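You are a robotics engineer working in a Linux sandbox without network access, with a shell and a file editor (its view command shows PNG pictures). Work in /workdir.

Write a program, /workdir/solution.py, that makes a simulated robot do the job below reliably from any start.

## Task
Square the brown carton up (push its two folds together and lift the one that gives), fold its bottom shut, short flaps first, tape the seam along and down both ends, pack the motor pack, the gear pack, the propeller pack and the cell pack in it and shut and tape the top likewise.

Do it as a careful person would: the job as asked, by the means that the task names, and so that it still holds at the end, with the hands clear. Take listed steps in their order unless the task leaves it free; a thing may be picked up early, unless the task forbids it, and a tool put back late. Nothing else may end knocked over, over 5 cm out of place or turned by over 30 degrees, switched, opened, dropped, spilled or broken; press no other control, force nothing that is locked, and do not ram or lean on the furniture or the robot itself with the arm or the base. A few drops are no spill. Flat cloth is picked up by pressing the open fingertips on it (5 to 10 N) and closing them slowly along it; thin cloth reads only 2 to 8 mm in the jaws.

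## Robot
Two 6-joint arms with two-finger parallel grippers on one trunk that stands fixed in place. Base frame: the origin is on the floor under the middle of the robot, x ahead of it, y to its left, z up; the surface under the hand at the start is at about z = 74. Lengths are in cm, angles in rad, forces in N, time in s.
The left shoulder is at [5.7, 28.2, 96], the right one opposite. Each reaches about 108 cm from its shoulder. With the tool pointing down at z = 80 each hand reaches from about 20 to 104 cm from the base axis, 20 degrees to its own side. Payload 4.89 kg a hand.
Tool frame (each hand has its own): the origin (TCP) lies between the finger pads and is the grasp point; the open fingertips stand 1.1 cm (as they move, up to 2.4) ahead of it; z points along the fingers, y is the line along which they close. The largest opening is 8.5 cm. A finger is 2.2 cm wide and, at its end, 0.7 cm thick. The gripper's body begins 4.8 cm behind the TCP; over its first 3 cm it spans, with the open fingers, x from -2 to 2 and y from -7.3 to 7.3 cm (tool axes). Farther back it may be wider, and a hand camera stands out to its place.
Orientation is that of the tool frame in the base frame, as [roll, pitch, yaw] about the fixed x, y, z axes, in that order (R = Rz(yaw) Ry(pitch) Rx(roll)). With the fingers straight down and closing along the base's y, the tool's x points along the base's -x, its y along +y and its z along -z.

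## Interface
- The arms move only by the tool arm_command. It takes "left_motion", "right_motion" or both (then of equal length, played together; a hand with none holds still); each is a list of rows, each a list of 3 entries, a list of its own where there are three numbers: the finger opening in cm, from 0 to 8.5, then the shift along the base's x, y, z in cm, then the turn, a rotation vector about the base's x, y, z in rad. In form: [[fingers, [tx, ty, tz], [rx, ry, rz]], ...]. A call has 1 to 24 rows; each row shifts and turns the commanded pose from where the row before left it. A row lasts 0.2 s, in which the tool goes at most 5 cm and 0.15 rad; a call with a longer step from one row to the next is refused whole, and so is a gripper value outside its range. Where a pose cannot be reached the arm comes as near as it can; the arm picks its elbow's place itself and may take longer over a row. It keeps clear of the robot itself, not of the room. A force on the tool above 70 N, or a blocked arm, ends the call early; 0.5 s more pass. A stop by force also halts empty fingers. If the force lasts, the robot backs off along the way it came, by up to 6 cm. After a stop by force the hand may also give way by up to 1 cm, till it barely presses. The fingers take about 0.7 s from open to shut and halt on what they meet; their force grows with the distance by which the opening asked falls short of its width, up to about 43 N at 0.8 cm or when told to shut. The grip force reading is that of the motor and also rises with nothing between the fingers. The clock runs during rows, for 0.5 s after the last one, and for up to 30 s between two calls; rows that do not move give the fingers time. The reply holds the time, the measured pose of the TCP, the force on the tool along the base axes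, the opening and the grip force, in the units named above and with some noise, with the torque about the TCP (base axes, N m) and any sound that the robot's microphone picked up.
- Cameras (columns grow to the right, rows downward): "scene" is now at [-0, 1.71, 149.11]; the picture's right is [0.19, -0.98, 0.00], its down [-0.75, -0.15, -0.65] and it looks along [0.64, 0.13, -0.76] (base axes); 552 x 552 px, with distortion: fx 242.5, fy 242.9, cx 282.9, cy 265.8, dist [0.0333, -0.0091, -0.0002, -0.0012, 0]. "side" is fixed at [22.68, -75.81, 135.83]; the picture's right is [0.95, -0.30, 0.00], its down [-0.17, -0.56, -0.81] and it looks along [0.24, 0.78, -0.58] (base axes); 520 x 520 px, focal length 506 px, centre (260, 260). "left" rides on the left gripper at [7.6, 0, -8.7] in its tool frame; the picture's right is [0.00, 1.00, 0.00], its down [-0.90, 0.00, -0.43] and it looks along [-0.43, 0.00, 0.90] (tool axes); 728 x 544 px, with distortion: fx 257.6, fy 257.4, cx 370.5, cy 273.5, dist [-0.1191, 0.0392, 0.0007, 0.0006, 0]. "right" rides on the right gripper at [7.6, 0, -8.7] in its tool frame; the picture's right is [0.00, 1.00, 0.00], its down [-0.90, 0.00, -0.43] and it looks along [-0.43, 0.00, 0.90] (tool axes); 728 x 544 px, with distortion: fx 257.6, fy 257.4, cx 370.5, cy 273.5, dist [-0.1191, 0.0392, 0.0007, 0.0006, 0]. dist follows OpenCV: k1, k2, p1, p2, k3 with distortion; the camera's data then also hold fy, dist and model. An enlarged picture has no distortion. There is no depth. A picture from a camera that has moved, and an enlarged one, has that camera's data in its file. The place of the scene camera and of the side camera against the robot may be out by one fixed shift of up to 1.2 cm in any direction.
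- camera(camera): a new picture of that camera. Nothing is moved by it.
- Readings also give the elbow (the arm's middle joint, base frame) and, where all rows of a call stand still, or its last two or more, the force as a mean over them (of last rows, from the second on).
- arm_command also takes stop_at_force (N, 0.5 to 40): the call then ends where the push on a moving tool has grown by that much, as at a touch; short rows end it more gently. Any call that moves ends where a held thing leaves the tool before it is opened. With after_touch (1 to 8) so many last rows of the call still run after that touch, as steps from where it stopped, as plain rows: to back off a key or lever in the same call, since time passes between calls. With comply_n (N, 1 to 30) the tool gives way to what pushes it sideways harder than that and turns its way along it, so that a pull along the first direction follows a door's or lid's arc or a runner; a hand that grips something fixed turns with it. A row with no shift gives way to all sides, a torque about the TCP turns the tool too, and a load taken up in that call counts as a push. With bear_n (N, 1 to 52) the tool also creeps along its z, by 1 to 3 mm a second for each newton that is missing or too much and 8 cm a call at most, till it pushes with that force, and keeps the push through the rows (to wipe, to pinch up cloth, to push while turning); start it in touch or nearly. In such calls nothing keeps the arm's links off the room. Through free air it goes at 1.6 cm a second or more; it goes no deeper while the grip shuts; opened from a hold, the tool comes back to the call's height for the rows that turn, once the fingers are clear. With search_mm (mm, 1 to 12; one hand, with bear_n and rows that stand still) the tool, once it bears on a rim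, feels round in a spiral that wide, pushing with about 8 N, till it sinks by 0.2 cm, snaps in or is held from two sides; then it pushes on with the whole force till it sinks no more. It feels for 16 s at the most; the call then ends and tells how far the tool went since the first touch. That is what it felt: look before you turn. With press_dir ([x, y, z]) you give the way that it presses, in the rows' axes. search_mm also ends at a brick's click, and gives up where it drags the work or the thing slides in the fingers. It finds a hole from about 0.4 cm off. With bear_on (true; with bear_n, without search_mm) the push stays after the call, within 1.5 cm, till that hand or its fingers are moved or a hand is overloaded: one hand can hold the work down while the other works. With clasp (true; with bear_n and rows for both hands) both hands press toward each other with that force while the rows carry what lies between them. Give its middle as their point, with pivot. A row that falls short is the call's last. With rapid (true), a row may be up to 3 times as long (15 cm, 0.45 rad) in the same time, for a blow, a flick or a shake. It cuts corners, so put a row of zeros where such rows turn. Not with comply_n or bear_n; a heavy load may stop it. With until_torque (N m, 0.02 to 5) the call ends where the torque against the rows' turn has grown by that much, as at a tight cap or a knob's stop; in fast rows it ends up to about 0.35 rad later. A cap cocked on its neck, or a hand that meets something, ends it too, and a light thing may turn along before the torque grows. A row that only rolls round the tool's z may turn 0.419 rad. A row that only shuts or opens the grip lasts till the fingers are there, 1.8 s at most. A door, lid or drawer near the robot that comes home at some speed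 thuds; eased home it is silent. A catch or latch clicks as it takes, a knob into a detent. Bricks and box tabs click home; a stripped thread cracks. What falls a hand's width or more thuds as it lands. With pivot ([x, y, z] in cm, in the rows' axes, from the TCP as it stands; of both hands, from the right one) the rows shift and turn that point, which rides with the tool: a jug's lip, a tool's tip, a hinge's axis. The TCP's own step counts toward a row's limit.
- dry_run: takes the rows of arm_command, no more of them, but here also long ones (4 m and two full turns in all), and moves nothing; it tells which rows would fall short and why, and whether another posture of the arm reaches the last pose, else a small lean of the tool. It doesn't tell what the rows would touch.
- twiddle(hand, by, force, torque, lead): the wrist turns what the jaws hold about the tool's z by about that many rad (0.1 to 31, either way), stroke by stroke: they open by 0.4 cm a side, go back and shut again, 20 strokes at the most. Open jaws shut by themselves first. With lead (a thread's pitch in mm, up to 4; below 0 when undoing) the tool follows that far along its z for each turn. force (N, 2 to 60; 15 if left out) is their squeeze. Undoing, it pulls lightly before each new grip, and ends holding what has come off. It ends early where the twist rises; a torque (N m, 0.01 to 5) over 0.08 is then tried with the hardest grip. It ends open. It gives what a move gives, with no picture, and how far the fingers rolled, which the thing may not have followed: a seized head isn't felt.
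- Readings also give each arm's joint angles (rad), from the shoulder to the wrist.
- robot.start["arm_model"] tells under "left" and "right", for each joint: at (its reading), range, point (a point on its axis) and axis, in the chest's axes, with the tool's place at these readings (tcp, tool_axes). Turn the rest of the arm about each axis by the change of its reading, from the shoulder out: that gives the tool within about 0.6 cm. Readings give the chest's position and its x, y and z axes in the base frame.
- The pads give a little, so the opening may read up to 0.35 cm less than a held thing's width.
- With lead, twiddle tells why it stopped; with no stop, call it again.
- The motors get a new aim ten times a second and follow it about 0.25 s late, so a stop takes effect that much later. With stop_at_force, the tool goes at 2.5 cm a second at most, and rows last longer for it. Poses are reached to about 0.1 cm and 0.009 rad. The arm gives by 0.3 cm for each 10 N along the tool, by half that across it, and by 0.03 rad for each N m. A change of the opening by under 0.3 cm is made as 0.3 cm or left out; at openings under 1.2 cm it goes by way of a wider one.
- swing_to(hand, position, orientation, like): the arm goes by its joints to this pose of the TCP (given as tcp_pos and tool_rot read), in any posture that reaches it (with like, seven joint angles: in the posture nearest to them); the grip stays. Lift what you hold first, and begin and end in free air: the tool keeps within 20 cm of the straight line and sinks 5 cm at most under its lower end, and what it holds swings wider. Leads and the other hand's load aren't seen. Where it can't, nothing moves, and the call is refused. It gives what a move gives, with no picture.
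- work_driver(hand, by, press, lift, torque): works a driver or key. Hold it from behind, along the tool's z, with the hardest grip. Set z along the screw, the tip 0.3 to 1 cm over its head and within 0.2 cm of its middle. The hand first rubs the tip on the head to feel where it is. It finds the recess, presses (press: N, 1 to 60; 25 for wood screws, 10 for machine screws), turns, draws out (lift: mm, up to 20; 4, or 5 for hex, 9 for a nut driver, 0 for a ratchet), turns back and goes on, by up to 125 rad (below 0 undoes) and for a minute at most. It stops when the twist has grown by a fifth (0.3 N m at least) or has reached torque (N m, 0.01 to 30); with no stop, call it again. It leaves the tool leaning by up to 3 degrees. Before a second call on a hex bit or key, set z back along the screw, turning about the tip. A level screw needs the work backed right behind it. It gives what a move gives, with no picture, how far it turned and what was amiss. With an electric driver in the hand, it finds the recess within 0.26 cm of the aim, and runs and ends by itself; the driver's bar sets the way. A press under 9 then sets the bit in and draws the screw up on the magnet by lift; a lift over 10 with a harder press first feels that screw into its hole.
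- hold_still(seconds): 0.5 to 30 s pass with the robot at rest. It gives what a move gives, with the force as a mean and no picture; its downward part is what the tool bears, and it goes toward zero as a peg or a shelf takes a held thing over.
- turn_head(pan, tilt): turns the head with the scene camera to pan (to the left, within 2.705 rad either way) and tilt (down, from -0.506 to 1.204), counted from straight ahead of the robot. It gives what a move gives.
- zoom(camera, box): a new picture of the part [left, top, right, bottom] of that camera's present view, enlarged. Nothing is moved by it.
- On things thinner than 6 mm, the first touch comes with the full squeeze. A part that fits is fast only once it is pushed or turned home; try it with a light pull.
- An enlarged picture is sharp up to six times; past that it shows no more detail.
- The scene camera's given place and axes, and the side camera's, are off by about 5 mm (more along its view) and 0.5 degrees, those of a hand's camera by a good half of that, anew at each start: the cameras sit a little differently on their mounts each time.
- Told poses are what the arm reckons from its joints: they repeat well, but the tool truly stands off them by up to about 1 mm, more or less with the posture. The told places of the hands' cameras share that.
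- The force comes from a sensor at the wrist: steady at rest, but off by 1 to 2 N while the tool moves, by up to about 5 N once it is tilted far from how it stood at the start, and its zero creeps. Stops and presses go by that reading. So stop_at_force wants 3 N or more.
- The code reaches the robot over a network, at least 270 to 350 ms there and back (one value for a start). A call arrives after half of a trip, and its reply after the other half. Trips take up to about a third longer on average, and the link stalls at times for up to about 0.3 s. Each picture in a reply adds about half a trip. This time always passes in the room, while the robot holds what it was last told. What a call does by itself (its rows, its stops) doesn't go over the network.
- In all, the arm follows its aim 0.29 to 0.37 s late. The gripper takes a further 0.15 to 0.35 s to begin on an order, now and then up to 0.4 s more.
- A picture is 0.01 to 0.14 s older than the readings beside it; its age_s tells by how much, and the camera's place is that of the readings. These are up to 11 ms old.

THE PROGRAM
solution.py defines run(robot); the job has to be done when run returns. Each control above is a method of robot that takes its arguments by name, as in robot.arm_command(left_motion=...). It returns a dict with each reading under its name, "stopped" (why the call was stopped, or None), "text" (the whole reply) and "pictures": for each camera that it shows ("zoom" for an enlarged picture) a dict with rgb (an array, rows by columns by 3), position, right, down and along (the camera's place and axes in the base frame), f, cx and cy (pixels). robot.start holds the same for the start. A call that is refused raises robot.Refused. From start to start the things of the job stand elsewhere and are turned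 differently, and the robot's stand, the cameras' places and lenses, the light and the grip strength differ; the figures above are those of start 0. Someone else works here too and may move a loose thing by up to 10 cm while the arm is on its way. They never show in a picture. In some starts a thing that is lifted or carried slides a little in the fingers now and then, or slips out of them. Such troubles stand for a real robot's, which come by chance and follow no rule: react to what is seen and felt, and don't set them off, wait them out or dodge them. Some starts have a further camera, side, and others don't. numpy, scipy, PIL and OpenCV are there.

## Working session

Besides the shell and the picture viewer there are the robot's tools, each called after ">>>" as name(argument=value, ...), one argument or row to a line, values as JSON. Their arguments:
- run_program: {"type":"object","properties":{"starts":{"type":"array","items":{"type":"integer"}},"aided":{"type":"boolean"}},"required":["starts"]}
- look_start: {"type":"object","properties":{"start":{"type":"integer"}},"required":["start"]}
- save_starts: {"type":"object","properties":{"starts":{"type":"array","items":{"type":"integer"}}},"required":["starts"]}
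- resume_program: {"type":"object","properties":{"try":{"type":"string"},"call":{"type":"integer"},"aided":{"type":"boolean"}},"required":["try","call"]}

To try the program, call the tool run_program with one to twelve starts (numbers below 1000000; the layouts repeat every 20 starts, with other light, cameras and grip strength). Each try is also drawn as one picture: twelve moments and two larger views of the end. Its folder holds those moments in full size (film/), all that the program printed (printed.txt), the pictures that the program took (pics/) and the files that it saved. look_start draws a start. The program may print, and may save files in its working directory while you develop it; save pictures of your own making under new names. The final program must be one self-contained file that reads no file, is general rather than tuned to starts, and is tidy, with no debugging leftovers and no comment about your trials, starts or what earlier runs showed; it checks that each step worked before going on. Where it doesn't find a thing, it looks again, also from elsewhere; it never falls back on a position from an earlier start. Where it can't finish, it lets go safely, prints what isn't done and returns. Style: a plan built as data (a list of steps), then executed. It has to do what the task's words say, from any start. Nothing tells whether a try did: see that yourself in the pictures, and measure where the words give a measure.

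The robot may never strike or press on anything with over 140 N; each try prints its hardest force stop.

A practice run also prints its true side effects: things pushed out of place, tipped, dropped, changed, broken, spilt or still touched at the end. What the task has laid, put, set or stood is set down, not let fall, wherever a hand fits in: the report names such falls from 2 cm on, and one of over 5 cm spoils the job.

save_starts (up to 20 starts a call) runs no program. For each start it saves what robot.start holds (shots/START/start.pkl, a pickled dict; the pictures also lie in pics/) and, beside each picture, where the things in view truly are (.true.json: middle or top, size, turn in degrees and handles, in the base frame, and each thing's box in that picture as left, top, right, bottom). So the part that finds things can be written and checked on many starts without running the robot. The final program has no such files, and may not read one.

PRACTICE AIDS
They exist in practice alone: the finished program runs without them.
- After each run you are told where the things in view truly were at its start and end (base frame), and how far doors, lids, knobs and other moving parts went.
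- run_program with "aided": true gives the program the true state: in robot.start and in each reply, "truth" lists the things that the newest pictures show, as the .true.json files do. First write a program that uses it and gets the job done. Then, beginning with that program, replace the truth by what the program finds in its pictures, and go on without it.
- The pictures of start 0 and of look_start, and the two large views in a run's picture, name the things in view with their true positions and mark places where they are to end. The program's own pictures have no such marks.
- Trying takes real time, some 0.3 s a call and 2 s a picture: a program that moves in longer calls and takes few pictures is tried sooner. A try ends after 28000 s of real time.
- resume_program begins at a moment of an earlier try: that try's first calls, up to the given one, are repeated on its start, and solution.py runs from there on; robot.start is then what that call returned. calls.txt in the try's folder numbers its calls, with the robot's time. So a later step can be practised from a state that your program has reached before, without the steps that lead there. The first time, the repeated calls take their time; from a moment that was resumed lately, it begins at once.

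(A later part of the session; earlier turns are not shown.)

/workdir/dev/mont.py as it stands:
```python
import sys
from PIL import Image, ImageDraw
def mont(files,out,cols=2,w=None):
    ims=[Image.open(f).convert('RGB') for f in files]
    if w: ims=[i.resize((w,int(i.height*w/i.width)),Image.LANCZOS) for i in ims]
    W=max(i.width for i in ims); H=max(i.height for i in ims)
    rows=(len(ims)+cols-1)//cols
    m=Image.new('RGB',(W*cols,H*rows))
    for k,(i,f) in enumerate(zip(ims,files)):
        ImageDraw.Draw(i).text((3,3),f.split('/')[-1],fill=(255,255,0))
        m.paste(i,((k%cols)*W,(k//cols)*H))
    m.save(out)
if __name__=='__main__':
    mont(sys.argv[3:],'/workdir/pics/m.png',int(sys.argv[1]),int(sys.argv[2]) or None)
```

```bash
cd /workdir && cat src/d_job.py src/e_plan.py
```

```text
# ------------------------------------------------------------------ the carton's states

class Carton:
    """Where the carton is, how often it has been rolled by a quarter, and how many pairs of flaps are folded."""

    def __init__(self, pose, turns=None, folds=0):
        self.pose, self.turns, self.folds = pose, turns, folds
        self.stages = min(folds, 2), max(folds - 2, 0)
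        bottom, top = (UPRIGHT if stage == 2 else BOTTOM_UP for stage in self.stages)
        self.front, self.back, self.height, self.over = {
            None: (12.1, 12.1, 0, 1.3), 0: (bottom, top, LYING, LYING), 1: (LYING, LYING, top, bottom),
            2: (top, bottom, LYING, LYING), 3: (LYING, LYING, bottom, top)}[turns]
        self.length = 36.2 if turns is None else 21.7

    def at(self, pose, quarters=0, folds=0):
        return Carton(pose, self.turns + quarters if quarters else self.turns, self.folds + folds)

    def body(self):
        frame = self.pose @ shift(y=(self.front - self.back) / 2)
        return block(frame, self.length, self.front + self.back, self.height + self.over)

    def outline(self):
        """Points on its outline, in the frame that lies in the middle of its walls."""
        return np.array([(x * self.length / 2, y, z) for x in (-1, 0, 1) for y in (self.front, 0, -self.back)
                         for z in (self.over, -self.height)])

    def looks(self):
        """The ways in which it may look. Just squared up, it still leans a little."""
        if self.turns is None:
            return [flat_carton_look()]
        looks = []
        for angle in (72, 79, 86) if self.turns == 0 else (90,):
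            lean = shift(z=self.height * sin(angle))
            lean[0, 2], lean[2, 2] = -cos(angle), sin(angle)
            looks.append(carton_look(self.stages).placed(lean @ spin("x", 90 * self.turns)))
        return looks

    def find(self, views, reach, swing, step, share):
        return max((look.find(views, self.pose, reach, swing, step, share=share) for look in self.looks()),
                   key=lambda found: found[1])


# ------------------------------------------------------------------ the job

HOME = {"left": (shift(42, 36, 120) @ leaning(180, 15), OPEN), "right": (shift(40, -48, 120) @ leaning(180, 15), OPEN)}
LIKE = 0.28    # the least fit of a look that counts as the thing
USUAL_GRIPS, GRIP_SPREAD = (33, -10, 33, 12), (2.5, 15, 2.5, 15)


def viewing_key(point, distance, bearing, lean):
    """The key from which the hand's camera sees a point from so far, beside the fingers."""
    return shift(*point) @ leaning(bearing, lean) @ shift(distance * sin(8) - 7.6, 0, 8.7 - distance * cos(8)), OPEN


def first_keys(leg):
    return {hand: keys[0] for hand, keys in leg.items()}


def last_keys(legs, keys):
    return {hand: way[-1] for hand, way in moments(legs, keys).items()}


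def apart(pose, other, radius):
    """How far points at that radius move between two poses."""
    by, turn = difference(pose, other)
    return np.linalg.norm(by) + radius * np.linalg.norm(turn)


class Job:
    def __init__(self, robot):
        self.robot, self.arms = robot, Arms(robot)
        self.things, self.places, self.carton, self.gun_lean = {}, {}, None, 15
        self.mounts, self.unloaded = {hand: (np.zeros(3), 0.0) for hand in HANDS}, np.zeros(3)

    # ---- seeing

    def views(self, *cameras):
        arms = self.arms
        balls, views = {}, []
        for hand in HANDS:
            centres, radii = balls_of(hand, joints_for(hand, arms.pose(hand)[None]), vec(arms.width(hand)), arms.loads[hand])
            balls[hand] = np.column_stack([centres[0], radii])
        for camera in cameras:
            in_the_way = np.vstack([balls[hand][:WRIST_BALLS if hand == camera else None] for hand in HANDS])
            hulls = gripper_hulls(arms.pose(camera), arms.width(camera)) if camera in HANDS else ()
            views.append(View(self.robot.camera(camera=camera)["pictures"][camera], in_the_way, hulls))
            if camera in HANDS:
                views[-1].position -= arms.pose(camera)[:3, :3] @ self.mounts[camera][0]
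        return views

    def calibrate(self, hand, picture):
        """The fingertips in a hand's picture show how far its camera is from where it is told to be."""
        pose = self.arms.pose(hand)
        seen, fit = fingertips_look(self.arms.width(hand)).find([View(picture)], pose, 1.0, 0, 0.16, rise=1.2)
        if fit > max(LIKE, self.mounts[hand][1]):
            self.mounts[hand] = carried(np.linalg.inv(pose), seen[:3, 3]), fit

    def fixtures(self, gun=True):
        bodies = [leaflet_body(self.things["leaflet"]), block(self.things["tray"], 19, 25, 3.8)]
        return bodies + (gun_bodies(self.things["gun"]) if gun and not len(self.arms.loads["right"]) else [])

    def travel(self, goals):
        self.arms.travel(goals, self.fixtures() + [self.carton.body()])

    def go_and_view(self, hands, point, distance, bearings, lean):
        """Views of a point from these hands, each from about its bearing."""
        def keys(*settings):
            return {hand: viewing_key(point, distance, *settings[2 * i:2 * i + 2]) for i, hand in enumerate(hands)}

        bodies = self.fixtures() + [self.carton.body()]
        settings, _ = search(lambda *settings: room_along([{hand: [key] for hand, key in keys(*settings).items()}],
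                                                          self.arms.keys, bodies),
                             [value for bearing in bearings for value in (bearing, lean)], [45, 10] * len(hands), 5, 30)
        self.travel(keys(*settings))
        return self.views(*hands)

    def survey(self):
        arms = self.arms
        for hand in HANDS:
            self.calibrate(hand, self.robot.start["pictures"][hand])
        arms.follow({hand: [raised(key, max(0, 114 - key[0][2, 3]))] for hand, key in arms.keys.items()}, 4.9)
        arms.travel(HOME, [block(place(130, 0, 0), 180, 300, 28)])
        wanted = {"flat": (flat_carton_look(), place(60, -20, 90), 42, 100, 1.5),
                  "tray": (tray_look(), place(60, 15, 0), 35, 90, 2),
                  "leaflet": (leaflet_look(), place(75, -10, 0), 40, 70, 2.5),
                  "gun": (gun_look(), place(65, -55, 0), 45, 100, 1.5)}
        for pan in (-0.2, -0.6, 0.2):
            self.robot.turn_head(pan=pan, tilt=0.9)
            views = self.views("scene", *HANDS)
            for name, (look, *search_range) in list(wanted.items()):
                pose, fit = look.find(views[:1], *search_range)
                if fit > LIKE:
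                    closer, fit = look.find(views[1:], pose, 3, 5, 0.6)
                    self.things[name] = closer if fit > LIKE else pose
                    del wanted[name]
            if not wanted:
                self.carton = Carton(self.things.pop("flat"))
                before = place(*spot_of(self.carton.pose) * (1, 1, 0) - (20, 0, 0))
                self.things["edge"], _ = table_edge_look().find(views, before, 20, 70, 3)
                return
        raise Failure("not found: " + ", ".join(wanted))

    def see_carton(self, free=HANDS):
        """Looks at the carton from where the hands are; if that is not clear, the free ones look from higher up."""
        carton = self.carton
        pose, fit = carton.find(self.views(*HANDS), 6, 15, 1.0, 0.15)
        if fit < LIKE or apart(pose, carton.pose, 10) > 4:
            middle = carton.pose[:3, 3] + Z * (carton.height + carton.over)
            bearings = [yaw_of(carton.pose) + 90 - 90 * END[hand] for hand in free]
            pose, fit = carton.find(self.go_and_view(free, middle, 38, bearings, 20), 14, 45, 1.2, 0.25)
            if fit < 0.8 * LIKE:
                raise Failure("the carton is not to be seen as it should be")
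        self.carton = carton.at(pose)
        return apart(pose, carton.pose, 10)

    def approach(self, legs_for, see):
        """Goes to where the legs begin, and again till a look from there shows nothing new."""
        for _ in range(4):
            self.travel(first_keys(next(iter(legs_for().values()))))
            if see() < 2:
                return legs_for()
        raise Failure("what the hands went for is not where they looked for it")

    # ---- choosing places

    def standing_room(self, carton):
        """The carton's room among the other things, and on the table."""
        points = carried(carton.pose @ shift(z=carton.height), carton.outline())
        return vec(distance_to(self.fixtures(), points).min() - 1,
                   carried(np.linalg.inv(self.things["edge"]), points)[:, 0].min() + 1)

    def working_room(self, x, y, yaw, gun_lean):
        pose, grasp = place(x, y, yaw), gun_grasp(gun_lean)
        bodies, holding = self.fixtures(gun=False), {"right": gun_load(grasp)}
        taking = self.things["gun"] @ grasp, 5
        room = [self.standing_room(Carton(pose, 1)) - 2, room_along([{"right": [taking, raised(taking, 4)]}], HOME, bodies)]
        for height in (BOTTOM_UP, UPRIGHT):
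            legs = [*short_flap_legs(pose, height).values(), *long_flap_legs(pose, height).values()]
            room += [room_along(legs, HOME, bodies),
                     room_along(taping_outline(top_of(pose, height), grasp), last_keys(legs, HOME), bodies, holding)]
        return np.concatenate(room)

    def carrying_room(self, start, end, grips):
        bodies = carry_bodies(start, end)
        points = np.vstack([carried(body, start.outline()) for body in bodies])
        return np.append(room_along(carry_legs(bodies, grips).values(), HOME, self.fixtures()),
                         distance_to(self.fixtures(), points).min() - 1)

    def turning_room(self, x, y, yaw, *grips):
        stances = [Carton(place(x, y, yaw), turns, 2) for turns in (1, 2, 3)]
        return np.concatenate([self.standing_room(stance) for stance in stances]
                              + [self.carrying_room(stances[i], stances[i + 1], grips[4 * i:4 * i + 4]) for i in (0, 1)])

    def choose_places(self):
        (*spot, self.gun_lean), room = search(self.working_room, (49, -21, 57, 18), (8, 10, 15, 12))
        self.places["work"] = place(*spot)
        settings, other_room = search(self.turning_room, (*spot[:2], 92, *USUAL_GRIPS * 2), (7, 9, 15, *GRIP_SPREAD * 2), 10)
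        self.places["turning"] = place(*settings[:3])
        if min(room, other_room) < -1.5:
            raise Failure("there is no room to work on the carton")

    # ---- squaring and turning

    def square_up(self):
        def legs_for():
            pose = self.carton.pose
            (lean,), _ = search(lambda lean: room_along(squaring_legs(pose, lean).values(), HOME, self.fixtures()),
                                [15], [5], 3, 6)
            return squaring_legs(pose, lean)

        legs = self.approach(legs_for, self.see_carton)
        for name, step in (("above", 3), ("down", 2.5), ("squeeze", 0.5), ("lift", 0.6), ("raise", 1.3),
                           ("make room", 4), ("overbend", 1.5), ("ease", 1.2)):
            self.arms.follow(legs[name], step)
        self.carton = Carton(self.carton.pose, 0)

    def carry(self, where, quarters):
        arms, pose = self.arms, self.places[where]

        def legs_for():
            start, end = self.carton, self.carton.at(pose, quarters)
            grips, _ = search(lambda *grips: self.carrying_room(start, end, grips), USUAL_GRIPS, GRIP_SPREAD, 5, 24)
            return carry_legs(carry_bodies(start, end), grips)

        legs = self.approach(legs_for, self.see_carton)
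        arms.follow(legs["beside"])
        free = {hand: arms.force(hand) for hand in HANDS}
        arms.follow(legs["near"], 1.0)
        arms.follow(legs["clasp"], 0.25)
        along = self.carton.pose[:3, 0]
        squeeze = min(END[hand] * (arms.force(hand) - free[hand]) @ along for hand in HANDS)
        if squeeze < 3:
            raise Failure("the hands found no carton between them")
        arms.follow(legs["carry"], 1.8, 0.1)
        self.carton = self.carton.at(pose, quarters)
        arms.follow(legs["let go"], 0.5)
        arms.follow(legs["leave"], 3)

    # ---- folding

    def fold_short_flaps(self):
        arms = self.arms
        legs = self.approach(lambda: short_flap_legs(self.carton.pose, self.carton.height), self.see_carton)
        arms.follow(legs["above"])
        unloaded = arms.force("left")
        for name, step in (("down", 2.5), ("fold", 0.9), ("take over", 1.0)):
            arms.follow(legs[name], step)
        arms.press("left", 7, unloaded)
        arms.follow(legs["leave"])
        self.carton = self.carton.at(self.carton.pose, folds=1)

    def fold_long_flaps(self):
        arms = self.arms
        legs = self.approach(lambda: long_flap_legs(self.carton.pose, self.carton.height), lambda: self.see_carton(["right"]))
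        for name, step in (("first above", 3), ("first", 0.7), ("make room", 3), ("first down", 0.8)):
            arms.follow(legs[name], step)
        self.unloaded = arms.force("left")
        arms.follow(legs["second"], 0.8)
        arms.follow(legs["leave"])
        arms.press("left", 12, self.unloaded)
        self.carton = self.carton.at(self.carton.pose, folds=1)
        self.see_carton(["right"])

    # ---- taping

    def see_gun(self):
        known = self.things["gun"]
        pose, fit = gun_look().find(self.views("right"), known, 3, 8, 0.5, share=0.3)
        if fit < LIKE + 0.1 or apart(pose, known, 10) > 3:
            views = self.go_and_view(["right"], carried(known, vec(8, 0, 3)), 40, [yaw_of(known) + 180], 10)
            pose, fit = gun_look().find(views, known, 20, 60, 1.2)
            if fit < LIKE:
                raise Failure("the tape gun is not to be seen")
        self.things["gun"] = pose
        return apart(pose, known, 10)

    def take_gun(self):
        arms, grasp = self.arms, gun_grasp(self.gun_lean)

        def legs_for():
            key = self.things["gun"] @ grasp, 6.0
            return {"above": {"right": [(self.things["gun"] @ shift(9, 0, 16) @ grasp, OPEN)]},
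                    "down": {"right": [raised(key, 6), key]}}

        arms.follow(self.approach(legs_for, self.see_gun)["down"], 3)
        arms.grip("right", 0)
        if not 1.2 < arms.width("right") < 3.2:
            raise Failure("the fingers did not close on the gun's handle")
        arms.loads["right"] = gun_load(grasp)
        arms.follow({"right": [raised(arms.keys["right"], 4)]}, 2)

    def put_gun_back(self):
        arms = self.arms
        key = self.things["gun"] @ gun_grasp(self.gun_lean), 0.0
        self.travel({"right": raised(key, 5)})
        arms.follow({"right": [raised(key, 1)]}, 2)
        arms.follow({"right": [raised(key, -0.1)]}, 0.4)
        arms.loads["right"] = NO_LOAD
        arms.grip("right", 6)
        arms.follow({"right": [raised(arms.keys["right"], 8)]})

    def tape(self):
        arms, grasp = self.arms, gun_grasp(self.gun_lean)
        top = top_of(self.carton.pose, self.carton.height)
        along = top[:3, 0]

        def roll(*stations, step=0.8, **options):
            return arms.follow({"right": [taping_key(top, grasp, *at) for at in stations]}, step, 0.07, **options)

        def felt():
            return (arms.force("right") - free) @ top[:3, :3]

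        self.travel({"right": taping_key(top, grasp, 14, 4, 87)})
        roll((13.2, -TAPE_LEG, 95), step=2.5)
        free, x = arms.force("right"), WALL
        arms.sounds.clear()
        for wanted in (7, 8.5, 10):
            for _ in range(8):
                roll((x, -TAPE_LEG, 95))
                if felt()[0] > wanted - 0.5:
                    break
                x -= np.clip((wanted - felt()[0]) / 12, 0.1, 0.5)
            roll((x, -1.0, 95))
            if "rip" in arms.sounds:
                break
            roll((x + 1.5, -1, 95), (x + 1.5, -TAPE_LEG, 95), step=1.5)
        else:
            raise Failure("the tape did not take hold")
        x += felt()[0] / 18
        z = ROLLER_RADIUS
        arms.press("left", 8, self.unloaded)
        roll((x - 0.1, -0.2, 95), (x - 0.45, z - 0.5, 92), (x - 1.2, z, 88), (x - 2.2, z, 84))
        for at, pitch in ((9, 80), (8, 77), (6.5, 73), (5, 70)):
            z -= np.clip((8 - felt()[2]) / 35, -0.4, 0.3)
            roll((at, z, pitch))
        hold = lane_hold_key(top)
        arms.follow({"left": [raised(arms.keys["left"], 2.5), raised(hold, 2.5), raised(hold, 0.5)]}, 2.5)
        unloaded = arms.force("left")
        arms.follow({"left": [raised(hold, -0.2)]}, 0.4)
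        arms.press("left", 7, unloaded)
        for at, pitch in ((1, 70), (-3, 70), (-7, 57), (-10, 47)):
            z -= np.clip((8 - felt()[2]) / 35, -0.4, 0.3)
            roll((at, z, pitch), step=1.2)
        x -= 2 * WALL - 0.3
        roll((x + 1, z + 0.1, 45), (x + 0.3, z - 0.3, 40), (x, -0.4, 36))
        for down in (-1.5, -3.2, -TAPE_LEG):
            x += np.clip((4 + felt()[0]) / 20, -0.3, 0.3)
            roll((x, down, 35))
        for pitch in (45, 53, 60, 68):
            roll((x - max(0, pitch - 52) / 20, -TAPE_LEG, pitch))
            if "snap" in arms.sounds:
                break
        else:
            raise Failure("the tape was not cut")
        roll((x - 2.5, -TAPE_LEG, pitch), (x - 3.5, 4, 55), step=2.5)
        arms.follow({"left": [raised(hold, 2), raised(backed(hold, 8), 6)]})

    # ---- packing

    def see_pack(self, name):
        colour, length, width, height = PACKS[name]
        known, look = self.things.get(name), pack_look(*PACKS[name])
        if known is not None:
            pose, fit = look.find(self.views("left"), known, 2, 10, 0.4)
        if known is None or fit < LIKE:
            tray = self.things["tray"]
            views = self.go_and_view(["left"], tray[:3, 3], 34, [180], 0)
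            pose, fit = look.find(views, tray, 20, 90, 1)
            if fit < LIKE:
                raise Failure(f"the {name} is not to be seen")
        self.things[name] = pose
        return 99 if known is None else np.linalg.norm(pose[:2, 3] - known[:2, 3])

    def pack(self, name, end, under):
        arms, (_, length, width, height) = self.arms, PACKS[name]
        grasp = pack_grasp(height, width, 1.7 if under else 1.4)
        floor = 2 * BOARD + (PACKS[under][3] if under else 0)

        def legs_for():
            keys = [(self.things[name] @ shift(z=0.4) @ spin("z", turn) @ grasp, width + 2.4) for turn in (0, 180)]
            key = max(keys, key=lambda key: merit(room_along([{"left": [key]}], arms.keys, []))
                      - difference(key[0], HOME["left"][0])[1] @ difference(key[0], HOME["left"][0])[1] / 10)
            return {"above": {"left": [raised(key, 12)]}, "down": {"left": [raised(key, 4), key]}}

        if name not in self.things:
            self.see_pack(name)
        arms.follow(self.approach(legs_for, lambda: self.see_pack(name))["down"], 3)
        arms.grip("left", width - 0.6)
        if arms.width("left") < width - 0.5:
            raise Failure(f"the fingers did not close on the {name}")
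        arms.loads["left"] = np.array([[x, 0, grasp[2, 3] - height / 2, 2.4] for x in (-2, 2)])
        arms.follow({"left": [raised(arms.keys["left"], 6)]}, 3)
        laid = self.carton.pose @ shift(4.6 * end, 0, floor) @ spin("z", 90 + 90 * end) @ grasp, width - 0.6
        self.travel({"left": raised(laid, 20 - floor)})
        arms.follow({"left": [raised(laid, 1)]}, 3)
        arms.follow({"left": [raised(laid, 0.05)]}, 0.4)
        arms.loads["left"] = NO_LOAD
        arms.grip("left", width + 0.9)
        arms.follow({"left": [raised(arms.keys["left"], 19 - floor)]}, 4)


PLAN = [
    ("find the things", Job.survey),
    ("choose where to work", Job.choose_places),
    ("square the carton up", Job.square_up),
    ("turn it bottom up", Job.carry, "turning", 1),
    ("set it down to work on", Job.carry, "work", 0),
    ("fold the bottom's short flaps", Job.fold_short_flaps),
    ("fold the bottom's long flaps", Job.fold_long_flaps),
    ("take the tape gun", Job.take_gun),
    ("tape the bottom", Job.tape),
    ("put the tape gun back", Job.put_gun_back),
    ("take the carton to where it can be turned", Job.carry, "turning", 0),
    ("lay it on its side", Job.carry, "turning", 1),
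    ("stand it upright", Job.carry, "turning", 1),
    ("set it down to pack", Job.carry, "work", 0),
    ("pack the motor pack", Job.pack, "motor pack", 1, None),
    ("pack the gear pack", Job.pack, "gear pack", -1, None),
    ("pack the propeller pack", Job.pack, "propeller pack", 1, "motor pack"),
    ("pack the cell pack", Job.pack, "cell pack", -1, "gear pack"),
    ("fold the top's short flaps", Job.fold_short_flaps),
    ("fold the top's long flaps", Job.fold_long_flaps),
    ("take the tape gun again", Job.take_gun),
    ("tape the top", Job.tape),
    ("put the tape gun back for good", Job.put_gun_back),
]


def run(robot):
    job = Job(robot)
    for number, (what, step, *arguments) in enumerate(PLAN):
        try:
            step(job, *arguments)
        except (Failure, robot.Refused) as failure:
            print(f"Could not {what}: {failure}.")
            print("Not done: " + "; ".join(entry[0] for entry in PLAN[number:]) + ".")
            return
    print("Done.")
```

```bash
cd /workdir && cat dev/build.py dev/tail.py dev/x1.py; ls dev runs | head -120
```

```text
"""build.py final | dev [run=DIR] [first=N] [last=N] [v=N] [snaps=1,2] [extra=file]"""
import sys,glob
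src=''.join(open(f).read() for f in sorted(glob.glob('/workdir/src/*.py')))
if sys.argv[1]=='dev':
    o=dict(a.split('=') for a in sys.argv[2:]); first=int(o.get('first',0)); call,state=0,''
    if first:
        f=glob.glob(f"/workdir/runs/{o['run']}*/**/state{first}.txt",recursive=True)[0]; call,state=open(f).read().split(); print('resume',f.split('/')[3],call)
    sn=o.get('snaps','')
    src+=open('/workdir/dev/tail.py').read()+f"\nCHEAT={o.get('cheat',0)}\nFIRST,LAST,CALL,VERBOSE,SNAPS,STATE={first},{o.get('last',99)},{call},{o.get('v',1)},{'range(2,99)' if sn=='all' else '['+sn+']'},{state!r}\n"
    if 'extra' in o: src+=open('/workdir/dev/'+o['extra']).read()
open('/workdir/solution.py','w').write(src); compile(src,'solution.py','exec')


# ================= development tail
import pickle, base64, time, traceback, inspect
np.set_printoptions(precision=2, suppress=True, linewidth=200)
class Proxy:
    def __init__(s, robot, n):
        s.r, s.n, s.start, s.Refused, s.T, s.clock = robot, n, robot.start, robot.Refused, {}, robot.start.get('clock', 0)
    def __getattr__(s, name):
        f = getattr(s.r, name)
        def call(**kw):
            r = f(**kw); s.n += 1; s.clock = r.get('clock', s.clock)
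            for t in r.get('truth') or []: s.T[t['name'].replace('brown carton ', '')] = dict(t, n=s.n)
            if name == 'arm_command' and VERBOSE:
                fr = [x for x in inspect.stack()[1:4] if x.function not in ('follow', 'grip')][0]
                o = f'  {s.n} {s.clock:.0f}s {fr.function}:{fr.frame.f_locals.get("name", fr.lineno)} r{max(len(v) for k, v in kw.items() if k.endswith("motion"))}'
                for h in HANDS:
                    f3 = np.array(r[h + "_wrist_force"]) @ (JOB.carton.pose[:3, :3] if JOB.carton else np.eye(3))
                    o += f' {h[0].upper() if h + "_motion" in kw else h[0]}[{f3[0]:.1f} {f3[1]:.1f} {f3[2]:.1f}]' + (f'w{r[h + "_gripper_width"]:.2f}' if h + '_motion' in kw else '')
                if fr.function == 'roll': o += ' ' + str(np.array(fr.frame.f_locals['stations'][-1], float))
                if r['stopped']: o += ' STOP ' + r['stopped'][11:60]
                o += ''.join(' ' + l for l in r['text'].splitlines() if l.startswith('heard'))
                if VERBOSE > 1 or r['stopped'] or 'heard' in o: print(o)
            return r
        return call
JOB = None; STEP = [0]
def fresh(): return {k: t for k, t in JOB.robot.T.items() if t['n'] > JOB.robot.n - 4}
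def true_error(pose):
    T = fresh(); inv = np.linalg.inv(pose); o = ''
    for k, nm in (('brown carton', 'F'), ('back wall', 'B'), ('left wall', 'L'), ('right wall', 'R')):
        if k in T: o += f" {nm}{carried(inv, np.array(T[k]['centre'], float))}"
    if 'brown carton' in T: o += f" dyaw {(T['brown carton']['yaw'] - yaw_of(pose) + 90) % 180 - 90:.1f}"
    return o + ' ' + ' '.join(sorted(''.join(w[0] for w in k.split()) + f"={t['now']:.0f}" for k, t in T.items() if 'now' in t and abs(t['now']) > 3))
def true_pose(c):
    T = fresh(); f = T.get('brown carton')
    if not f: return None
    y0 = yaw_of(c.pose); yaw = y0 + (f['yaw'] - y0 + 90) % 180 - 90
    if c.turns is None: return place(*f['centre'][:2], yaw) @ shift(-7.5)
    for a, b in (('left wall', 'right wall'), ('brown carton', 'back wall')):
        if a in T and b in T: return place(*(np.array(T[a]['centre'][:2]) + T[b]['centre'][:2]) / 2, yaw)
    return place(*f['centre'][:2], yaw) @ shift(-1.3 * (c.turns == 0), {1: -7.5, 3: 7.5}.get(c.turns, 0))
_init = View.__init__
def init(self, picture, balls=(), hulls=()):
    _init(self, picture, balls, hulls); self.raw = (dict(picture, rgb=cv2.imencode('.png', np.ascontiguousarray(picture['rgb']))[1]), balls, hulls)
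View.__init__ = init
def dump(views, who, tp, a, k):
    c = JOB.carton
    pickle.dump(dict(views=[(dict(v.raw[0], position=v.position), *v.raw[1:]) for v in views], who=who, true=tp, T=fresh(), carton=c and (c.pose, c.turns, c.folds), args=a, kw=k, step=STEP[0], keys=JOB.arms.keys), open(f'see{JOB.robot.n:03d}.pkl', 'wb'))
def brief(v): return '[' + ' '.join(f'{x:.1f}' for x in v) + ']'
_cfind = Carton.find
def cfind(self, views, *a):
    pose, fit = _cfind(self, views, *a); tp = true_pose(self)
    print(f'  {JOB.robot.n} carton {self.turns},{self.folds} moved {brief(spot_of(np.linalg.inv(self.pose) @ pose))} fit {fit:.2f}' + ('' if tp is None else f' err {brief(spot_of(np.linalg.inv(tp) @ pose))} ' + true_error(pose).split('dyaw')[-1].split(' ', 2)[-1]))
    dump(views, 'carton', tp, a, {})
    return (tp, 1.0) if CHEAT and tp is not None else (pose, fit)
Carton.find = cfind
_find = Look.find
def find(self, views, *a, **k):
    pose, fit = _find(self, views, *a, **k); fr = inspect.stack()[1]; who = fr.function; T = fresh()
    if who == '<genexpr>': return pose, fit
    name = fr.frame.f_locals.get("name", "")
    o = f'  {JOB.robot.n} {who} {name} {brief(spot_of(pose))} fit {fit:.2f}'
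    if who == 'calibrate': o = f'  calibrate {(np.linalg.inv(a[0]) @ pose)[:3, 3]} {fit:.2f}'
    elif who != 'survey': dump(views, who + ' ' + name, None, a, k)
    if ('gun' in who or name == 'gun') and 'blue tape gun' in T:
        t = T['blue tape gun']; o += f" err {brief(spot_of(np.linalg.inv(pose) @ place(*t['centre'][:2], t['yaw']) @ shift(-9.45, -1.7)))}"
    if name in PACKS and name in T:
        t = T[name]; e = spot_of(np.linalg.inv(pose) @ place(*t['centre'][:2], t['yaw'])); e[2] = (e[2] + 90) % 180 - 90; o += f" err {brief(e)}"
    if who != 'survey' or VERBOSE > 1 or fit < 0.3: print(o)
    return pose, fit
Look.find = find
_search = search
def search(room_of, *a, **k):
    s, m = _search(room_of, *a, **k)
    if m < 1 or inspect.stack()[1].function == 'choose_places': print(f'  search {inspect.stack()[1].function} {s.round(0)} room {m:.1f} at {room_of(*s).argmin()}')
    return s, m
def snap(job, size=50, at=None):
    c = job.robot.camera(camera='scene')['pictures']['scene'] if not hasattr(job, 'cam') else job.cam
    job.cam = {k: c[k] for k in ('position', 'right', 'down', 'along', 'f', 'cx', 'cy')}
    d = (job.carton.pose[:3, 3] + Z * 12 if at is None else at) - np.array(c['position']); zc = d @ c['along']
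    u, v, k = c['cx'] + c['f'] * (d @ c['right']) / zc, c['cy'] + c['f'] * (d @ c['down']) / zc, c['f'] * size / 2 / zc
    job.robot.zoom(camera='scene', box=[int(max(0, u - k)), int(max(0, v - k)), int(min(551, u + k)), int(min(551, v + k))])
    print(f'  {job.robot.n} snap' + true_error(job.carton.pose))
def run(robot):
    global JOB
    JOB = job = Job(Proxy(robot, CALL))
    if STATE:
        st = pickle.loads(base64.b64decode(STATE)); job.arms.keys, job.arms.loads = st.pop('keys'), st.pop('loads')
        c = st.pop('carton'); job.carton = Carton(c[0], c[1], c[2] or 0); job.__dict__.update(st)
    for number, (what, step, *arguments) in enumerate(PLAN):
        if not FIRST <= number < LAST: continue
        STEP[0] = number; print(f'#{number} {what} @{job.robot.n} {job.robot.clock:.0f}s')
        try:
            step(job, *arguments)
        except Exception as failure:
            print(traceback.format_exc()[-700:] if not isinstance(failure, Failure) else f'FAILED: {failure!r}')
            if job.carton: snap(job)
            return
        if number in SNAPS: snap(job)
        st = {k: v for k, v in job.__dict__.items() if k not in ('robot', 'arms', 'carton', 'cam')}
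        st.update(keys=job.arms.keys, loads=job.arms.loads, carton=(job.carton.pose, job.carton.turns, job.carton.folds))
        open(f'state{number + 1}.txt', 'w').write(f'{job.robot.n} ' + base64.b64encode(pickle.dumps(st)).decode())
    print(f'END @{job.robot.n} {job.robot.clock:.0f}s')
_ji = Job.__init__
def ji(self, robot):
    _ji(self, robot); self.mounts = {'left': (vec(-0.08, -0.2, 0.2), 0.7), 'right': (vec(-0.24, 0.44, 0.68), 0.7)}
Job.__init__ = ji
dev:
build.py
cam.py
e1.py
e10.py
e11.py
e12.py
e13.py
e14.py
e15.py
e16.py
e17.py
e18.py
e19.py
e2.py
e20.py
e21.py
e22.py
e23.py
e24.py
e25.py
e26.py
e27.py
e28.py
e29.py
e3.py
e4.py
e5.py
e6.py
e7.py
e8.py
e9.py
f0.py
f1.py
f2.py
f3.py
f4.py
f5.py
f6.py
ik.py
kin.py
last.sh
lay0.pkl
lay1.pkl
lay10.pkl
lay11.pkl
lay12.pkl
lay13.pkl
lay14.pkl
lay15.pkl
lay16.pkl
lay17.pkl
lay18.pkl
lay19.pkl
lay2.pkl
lay3.pkl
lay4.pkl
lay5.pkl
lay6.pkl
lay7.pkl
lay8.pkl
lay9.pkl
lib0.py
model.py
mont.py
o1.py
o2.py
t1.py
t2.py
t3.py
t4.py
t5.py
t6.py
tail.py
topdown.py
v1.py
v2.py
v3.py
v4.py
v5.py
vis.py
x1.py
x2.py
x3.py
x4.py

runs:
002_start0
003_start17
004_start17
005_start17
006_start17
007_start17
008_start17
009_start17
010_start17
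011_start17
012_start17
013_start17
014_start17
015_start17
016_start17
017_start17
018_start17
019_start10
020_start10
021_start10
022_start10
023_start10
024_start10
025_start10
026_start10
027_start10
028_start10
029_start10
030_start10
031_start10
032_start10
033_start10
034_start10
```

View /workdir/start0/pics/000_side.png

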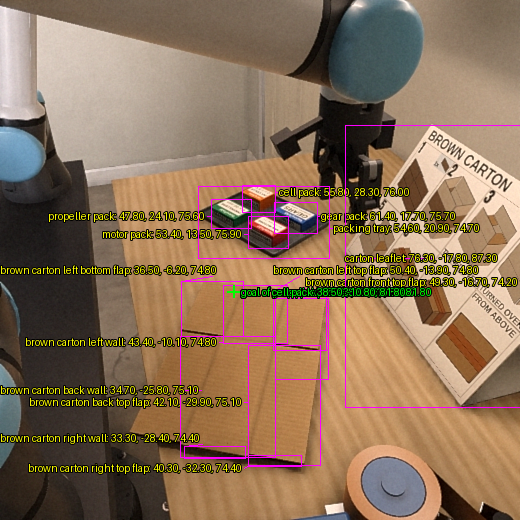

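```bash
cd /workdir && ls runs | tail -32; ls runs/045_start1 runs/045_start1/pics | head -60; cat dev/x4.py; cat dev/vis.py
```

```text
021_start10
022_start10
023_start10
024_start10
025_start10
026_start10
027_start10
028_start10
029_start10
030_start10
031_start10
032_start10
033_start10
034_start10
035_start10
036_start10
037_start8
038_start8
039_start8
040_start8
041_start8
042_start8
043_start8
044_start8
045_start0
045_start1
045_start3
045_start4
045_start5
045_start6
045_start7
045_start8
runs/045_start1:
calls.txt
film
film.png
pics
printed.txt
see008.pkl
see010.pkl
see012.pkl
see013.pkl
see031.pkl
see033.pkl
see034.pkl
see052.pkl
see054.pkl
see055.pkl
solution.py

runs/045_start1/pics:
000_left.json
000_left.png
000_right.json
000_right.png
000_scene.json
000_scene.png
000_side.json
000_side.png
005_scene.json
005_scene.png
006_left.json
006_left.png
007_right.json
007_right.png
010_left.json
010_left.png
013_right.json
013_right.png
015_right.json
015_right.png
016_left.json
016_left.png
022_left.json
022_left.png
023_right.json
023_right.png
026_left.json
026_left.png
027_right.json
027_right.png
031_left.json
031_left.png
032_right.json
032_right.png
040_right.json
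040_right.png
042_right.json
042_right.png
044_left.json
044_left.png
049_left.json
def run(robot):
    global JOB
    JOB = job = Job(Proxy(robot, 0)); arms = job.arms; R = job.robot
    job.survey(); job.gun_lean = 20
    name = 'gear pack'; _, length, width, height = PACKS[name]; pg = pack_grasp(height, width, 1.5); gg = gun_grasp(20)
    def rel(hand, nm, grasp):
        R.camera(camera=hand); t = fresh().get(nm); g = arms.pose(hand) @ np.linalg.inv(grasp)
        return (carried(np.linalg.inv(g), np.array(t['centre'], float)), t.get('tilt', 0)) if t else (np.zeros(3), 99)
    for cycle in range(3):
        try:
            arms.loads = {h: NO_LOAD for h in HANDS}
            if name not in job.things: job.see_pack(name)
            def keys():
                ks = [(job.things[name] @ shift(z=0.4) @ spin("z", turn) @ pg, width + 2.4) for turn in (0, 180)]
                return {'left': min(ks, key=lambda k: np.linalg.norm(difference(k[0], HOME['left'][0])[1])), 'right': (job.things['gun'] @ gg, 6.0)}
            for _ in range(3):
                K = keys(); job.travel({'left': raised(K['left'], 12), 'right': (job.things["gun"] @ shift(7, 0, 16) @ gg, OPEN)})
                if max(job.see_gun(), job.see_pack(name)) < 2: break
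            K = keys(); arms.follow({h: [raised(K[h], 5), K[h]] for h in HANDS})
            K = {'left': (K['left'][0], width - 0.4), 'right': (K['right'][0], 0.0)}; arms.follow({h: [K[h]] for h in HANDS}); t0 = R.clock
            print('cycle', cycle, f'{t0:.0f}s widths', arms.width('left'), arms.width('right'), 'grip', arms.reading['left_gripper_force'], arms.reading['right_gripper_force'])
            def report(tag):
                (a, ta), (b, tb) = rel('left', name, pg), rel('right', 'blue tape gun', gg)
                print(f'   {tag} +{R.clock - t0:.0f}s pack {brief(a - (0, 0, height / 2))} {ta} w{arms.width("left")} gun {brief(b - (9.45, 1.7, 2.9))} {tb} w{arms.width("right")}')
                return min(arms.width(h) - K[h][1] for h in HANDS) < 0.12
            def at(dx, dz): return {h: [(shift(dx, 0, dz) @ K[h][0], K[h][1])] for h in HANDS}
            arms.follow(at(0, 8), 2); lost = report('lift')
            if not lost: arms.take(R.hold_still(seconds=15)); lost = report('hold')
            if not lost:
                arms.follow({h: [k for dx, dz in ((-7, 8), (0, 14), (0, 8)) * 4 for k in at(dx, dz)[h]] for h in HANDS}, 3.5); lost = report('move')
            arms.follow(at(0, 2), 2); arms.follow(at(0, 0), 0.5, stop_at_force=8)
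            arms.follow({'left': [(arms.keys['left'][0], width + 2)], 'right': [(arms.keys['right'][0], 6)]}); arms.follow({h: [raised(arms.keys[h], 9)] for h in HANDS})
        except Failure as f:
            print('FAILED', f); break
import sys,json,glob,pickle,time
for f in('a_core','b_sight','c_ways','d_job'): exec(open(f'/workdir/src/{f}.py').read())
np.set_printoptions(precision=2,suppress=True,linewidth=220)
def truth(s):
    T={}
    for f in glob.glob(f'/workdir/shots/{s}/pics/*.true.json'):
        d=json.load(open(f)); L=d if isinstance(d,list) else d.get('things',d)
        for t in L: T[t['name']]=t
    return T
def true_spots(T):
    out={}
    for k,n,off,dy in(('brown carton','flat',(-7.5,0),180),('packing tray','tray',(0,0),0),('carton leaflet','leaflet',(-9.65,0),90),('blue tape gun','gun',(-9.45,-1.7),0),*[(p,p,(0,0),0) for p in PACKS]):
        if k in T: out[n]=spot_of(place(*T[k]['centre'][:2],T[k]['yaw']+dy)@shift(*off))
    return out
def draw(img,view,look,pose,col):
    for m in look.marks:
        u,v=view.pixels(carried(pose,m[:3])); cv2.circle(img,(int(round(u*16)),int(round(v*16))),14,col if m[12]<0 else (255,255,0),-1,cv2.LINE_AA,4)
def loadpic(f):
    c=json.load(open(f[:-4]+'.json')); c['rgb']=cv2.imread(f)[:,:,::-1].copy(); return c
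def loadsee(f):
    d=pickle.load(open(f,'rb')); V=[]
    for p,b,h in d['views']: V.append(View(dict(p,rgb=cv2.imdecode(p['rgb'],1)),b,h))
    d['V']=V; return d
def overlay(V,look,poses,k=1.0):
    out=[]
    for v in V:
        img=(v.rgb*255*(0.5+0.5*v.open[...,None])).astype(np.uint8); img=cv2.resize(img,None,fx=k,fy=k,interpolation=cv2.INTER_CUBIC)
        for pose,col in zip(poses,((255,0,0),(0,0,255),(0,255,0))):
            if pose is None: continue
            eye=carried(np.linalg.inv(pose),v.position)
            for m in look.marks:
                if max((eye-m[:3])@m[6:9],(eye-m[:3])@m[9:12])<0.1*np.linalg.norm(eye-m[:3]): continue
                u,w=(v.pixels(carried(pose,m[:3]))+0.5)*k-0.5; cv2.circle(img,(int(round(u*16)),int(round(w*16))),18,col if m[12]<0 else (255,255,0),-1,cv2.LINE_AA,4)
        out.append(img)
    return out
def save(imgs,cols=2,f='/workdir/pics/m.png'):
    H=max(i.shape[0] for i in imgs); W=max(i.shape[1] for i in imgs); rows=-(-len(imgs)//cols); M=np.zeros((H*rows,W*cols,3),np.uint8)
    for n,i in enumerate(imgs): M[n//cols*H:n//cols*H+i.shape[0],n%cols*W:n%cols*W+i.shape[1]]=i
    cv2.imwrite(f,M[:,:,::-1])
def calib(s):
    st=pickle.load(open(f'/workdir/shots/{s}/start.pkl','rb')); out={}
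    for h in HANDS:
        pose=shift(*st[h+'_tcp_pos']); pose[:3,:3]=Rotation.from_euler('xyz',st[h+'_tool_rot']).as_matrix()
        v=View(st['pictures'][h]); p,fit=fingertips_look(8.5).find([v],pose,1.0,0,0.16,rise=1.2); out[h]=v.axes@(p[:3,3]-pose[:3,3])
    return out
```

```bash
cd /workdir && grep -h -E "cycle|lift|hold|move|FAIL|STOP" runs/045_start*/printed.txt | cut -c1-140 | head -90; python3 dev/mont.py 2 728 runs/045_start1/pics/013_right.png runs/045_start1/pics/023_right.png runs/045_start1/pics/027_right.png runs/045_start1/pics/015_right.png
```

```text
FAILED the left hand fell short of its way
cycle 0 38s widths 5.12 2.2 grip 9.9 35.9
   lift +2s pack [-0.1 0.0 -0.0] 0 w5.12 gun [0.1 -0.0 0.1] 0 w2.2
   hold +19s pack [-0.1 0.0 -0.0] 0 w5.12 gun [0.1 0.0 0.0] 0 w2.2
   move +27s pack [-0.1 -0.0 -0.0] 0 w5.12 gun [0.2 -0.0 -0.1] 1 w2.2
cycle 1 87s widths 5.12 2.2 grip 10.7 36.1
   lift +2s pack [-0.0 -0.0 -0.1] 0 w5.12 gun [0.1 -0.0 0.1] 0 w2.2
   hold +19s pack [-0.0 0.0 -0.1] 0 w5.12 gun [0.1 0.0 0.0] 0 w2.2
   move +27s pack [0.0 -0.0 -0.1] 0 w5.12 gun [0.3 -0.0 -0.5] 6 w2.2
cycle 2 137s widths 5.12 2.2 grip 10.6 35.7
   lift +2s pack [-0.1 0.0 -0.0] 0 w5.12 gun [0.1 -0.0 -3.4] 17 w2.2
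   hold +19s pack [-0.1 0.0 -0.0] 0 w5.12 gun [0.1 -0.0 -3.6] 17 w2.2
   move +28s pack [-0.0 -0.0 -0.0] 0 w5.12 gun [0.0 -0.1 -3.6] 17 w2.2
  69 169s run:gear pack r4 L[-0.6 0.2 -1.0]w5.12 R[-2.1 0.0 0.0]w2.20 STOP row 2 (right hand): the force on the tool changed
cycle 0 36s widths 5.11 2.18 grip 14.8 39.1
   lift +2s pack [-0.1 0.0 -0.1] 0 w5.11 gun [0.0 -0.1 0.1] 0 w2.18
   hold +18s pack [-0.1 -0.0 -0.1] 0 w5.11 gun [0.0 -0.1 0.0] 0 w2.18
   move +27s pack [-0.0 0.0 -0.1] 0 w5.11 gun [-0.0 -0.0 -0.1] 0 w2.18
cycle 1 85s widths 5.11 2.18 grip 15.5 39.3
   lift +2s pack [-0.1 0.0 -0.1] 0 w5.11 gun [0.0 -0.0 0.1] 0 w2.18
   hold +19s pack [-0.1 0.0 -0.0] 0 w5.11 gun [0.0 -0.0 -0.0] 0 w2.18
   move +27s pack [-0.1 0.0 -0.1] 0 w5.11 gun [0.0 0.0 -0.2] 3 w2.18
cycle 2 134s widths 5.11 2.18 grip 15.5 38.5
   lift +2s pack [-0.0 0.0 -0.1] 0 w5.11 gun [-0.0 -0.0 -0.1] 0 w2.18
   hold +19s pack [-0.0 0.0 -0.0] 0 w5.11 gun [-0.1 0.0 -0.0] 0 w2.18
   move +27s pack [-0.0 0.0 -0.0] 0 w5.11 gun [-0.1 0.0 -0.1] 0 w2.18
cycle 0 34s widths 5.11 2.2 grip 9.5 36.1
   lift +2s pack [-0.3 -0.0 -0.1] 0 w5.11 gun [0.3 0.1 0.1] 0 w2.2
   hold +18s pack [-0.3 -0.0 -0.0] 0 w5.11 gun [0.4 0.1 0.1] 0 w2.2
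   move +27s pack [-0.2 -0.0 -0.0] 0 w5.11 gun [0.4 0.1 -0.1] 1 w2.2
cycle 1 77s widths 5.11 2.2 grip 10.0 36.4
   lift +2s pack [-0.2 0.0 -0.0] 0 w5.11 gun [0.4 0.0 -0.0] 1 w2.2
   hold +18s pack [-0.2 0.0 0.0] 0 w5.11 gun [0.4 0.1 -0.0] 1 w2.2
   move +27s pack [-0.1 0.0 0.0] 0 w5.11 gun [0.4 0.0 -0.1] 1 w2.2
cycle 2 119s widths 5.17 2.2 grip 10.9 36.2
   lift +2s pack [-0.1 0.0 -0.1] 0 w5.17 gun [0.3 0.0 0.0] 0 w2.2
   hold +19s pack [-0.1 0.0 -0.1] 0 w5.17 gun [0.3 0.0 0.0] 0 w2.2
   move +27s pack [-0.1 -0.0 -0.0] 0 w5.17 gun [0.3 0.1 -0.1] 1 w2.2
cycle 0 31s widths 5.12 2.21 grip 14.7 40.1
   lift +2s pack [-0.1 -0.0 -0.0] 0 w5.12 gun [0.2 -0.0 -0.0] 0 w2.21
   hold +19s pack [-0.1 0.1 -0.0] 0 w5.12 gun [0.3 -0.0 -0.1] 0 w2.21
   move +27s pack [-0.1 -0.0 -0.5] 1 w5.12 gun [0.3 -0.0 -0.2] 1 w2.21
  25 62s run:gear pack r4 L[0.0 0.1 0.4]w5.12 R[-1.0 -0.3 -4.8]w2.21 STOP row 4 (left hand): the force on the tool changed 
cycle 1 74s widths 5.12 2.21 grip 15.4 40.8
   lift +2s pack [-0.0 0.0 0.0] 0 w5.12 gun [0.3 0.0 -3.3] 20 w2.21
   hold +18s pack [-0.0 0.0 0.0] 0 w5.12 gun [0.3 0.0 -3.3] 20 w2.21
  39 96s run:gear pack r24 L[-0.2 0.4 -1.1]w5.12 R[-0.7 0.4 -0.6]w0.00 STOP row 11 (right hand): the held thing left the tool
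   move +27s pack [0.0 -0.0 0.0] 0 w5.12 gun [-2.5 -4.3 -8.0] 0 w0.0
  43 103s run:gear pack r3 L[-0.2 0.3 -0.8]w5.12 R[-0.8 0.6 0.1]w0.00 STOP row 3 (right hand): the force on the tool passed 
FAILED a move was stopped in row 3 (right hand): the force on the tool passed its limit at 70 N (the readings are from after the stop); the 
cycle 0 34s widths 5.12 2.21 grip 15.2 39.9
   lift +2s pack [0.1 0.0 -0.0] 0 w5.12 gun [0.3 0.0 0.0] 0 w2.21
   hold +19s pack [0.1 0.0 -0.0] 0 w5.12 gun [0.3 0.1 0.1] 0 w2.21
   move +27s pack [0.1 0.0 -0.0] 0 w5.12 gun [0.4 0.0 -0.0] 0 w2.21
cycle 1 78s widths 5.12 2.21 grip 16.6 39.9
   lift +2s pack [0.1 -0.0 0.0] 0 w5.12 gun [0.3 0.1 0.0] 0 w2.21
   hold +19s pack [0.1 -0.0 0.0] 0 w5.12 gun [0.3 0.1 0.1] 0 w2.21
   move +28s pack [0.1 0.1 0.0] 0 w5.12 gun [0.3 0.1 0.0] 0 w2.21
cycle 2 122s widths 5.12 2.21 grip 16.6 40.0
   lift +2s pack [0.1 0.0 -0.0] 0 w5.12 gun [0.3 -0.0 0.0] 0 w2.21
   hold +19s pack [0.1 0.1 -0.0] 0 w5.12 gun [0.3 -0.0 -0.1] 0 w2.21
   move +27s pack [0.1 -0.0 0.0] 0 w5.12 gun [0.3 0.0 -0.1] 0 w2.21
cycle 0 31s widths 5.11 2.2 grip 10.2 36.7
   lift +2s pack [-0.2 -0.0 0.0] 0 w5.11 gun [0.3 0.0 0.0] 0 w2.2
   hold +19s pack [-0.1 -0.0 0.1] 0 w5.11 gun [0.4 0.1 0.0] 0 w2.2
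   move +27s pack [-0.2 0.0 0.0] 0 w5.11 gun [0.4 -0.0 -0.2] 1 w2.2
cycle 1 75s widths 5.11 2.2 grip 13.3 36.8
   lift +2s pack [-0.2 -0.1 -0.0] 0 w5.11 gun [0.3 0.0 0.1] 0 w2.2
   hold +19s pack [-0.2 -0.1 0.0] 0 w5.11 gun [0.3 0.0 -0.0] 0 w2.2
  39 100s run:gear pack r24 L[0.3 0.0 -0.4]w5.11 R[-0.4 0.4 0.5]w0.00 STOP row 21 (right hand): the held thing left the tool heard: thud
   move +28s pack [-0.2 -0.0 -0.0] 0 w5.11 gun [-5.5 -6.0 -8.2] 176 w0.0
  43 106s run:gear pack r3 L[0.4 0.3 -0.5]w5.11 R[2.1 2.2 8.0]w0.00 STOP row 3 (right hand): the force on the tool passed 
FAILED a move was stopped in row 3 (right hand): the force on the tool passed its limit at 81 N (the readings are from after the stop); the 
cycle 0 32s widths 5.11 2.2 grip 11.4 31.7
   lift +2s pack [-0.1 0.0 -0.0] 0 w5.11 gun [0.2 0.1 -0.1] 0 w2.2
   hold +19s pack [-0.1 0.0 -0.0] 0 w5.11 gun [0.2 0.1 -0.0] 0 w2.2
   move +28s pack [-0.2 -0.0 -0.0] 0 w5.11 gun [0.2 0.0 -0.1] 0 w2.2
cycle 1 77s widths 5.11 2.2 grip 12.9 31.4
   lift +2s pack [-0.2 0.0 -0.0] 0 w5.11 gun [0.3 0.0 -0.1] 0 w2.2
   hold +19s pack [-0.2 0.0 -0.0] 0 w5.11 gun [0.2 0.0 -0.1] 1 w2.2
   move +28s pack [-0.1 0.1 -0.1] 0 w5.11 gun [0.3 0.1 -0.1] 1 w2.2
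cycle 2 122s widths 5.11 2.2 grip 10.9 31.8
   lift +2s pack [-0.2 0.0 -0.1] 0 w5.11 gun [0.2 0.1 -0.0] 0 w2.2
   hold +19s pack [-0.2 0.0 -0.1] 0 w5.11 gun [0.2 0.1 -0.1] 0 w2.2
   move +27s pack [-0.2 0.0 -0.1] 0 w5.11 gun [0.3 -0.0 -0.2] 1 w2.2
```

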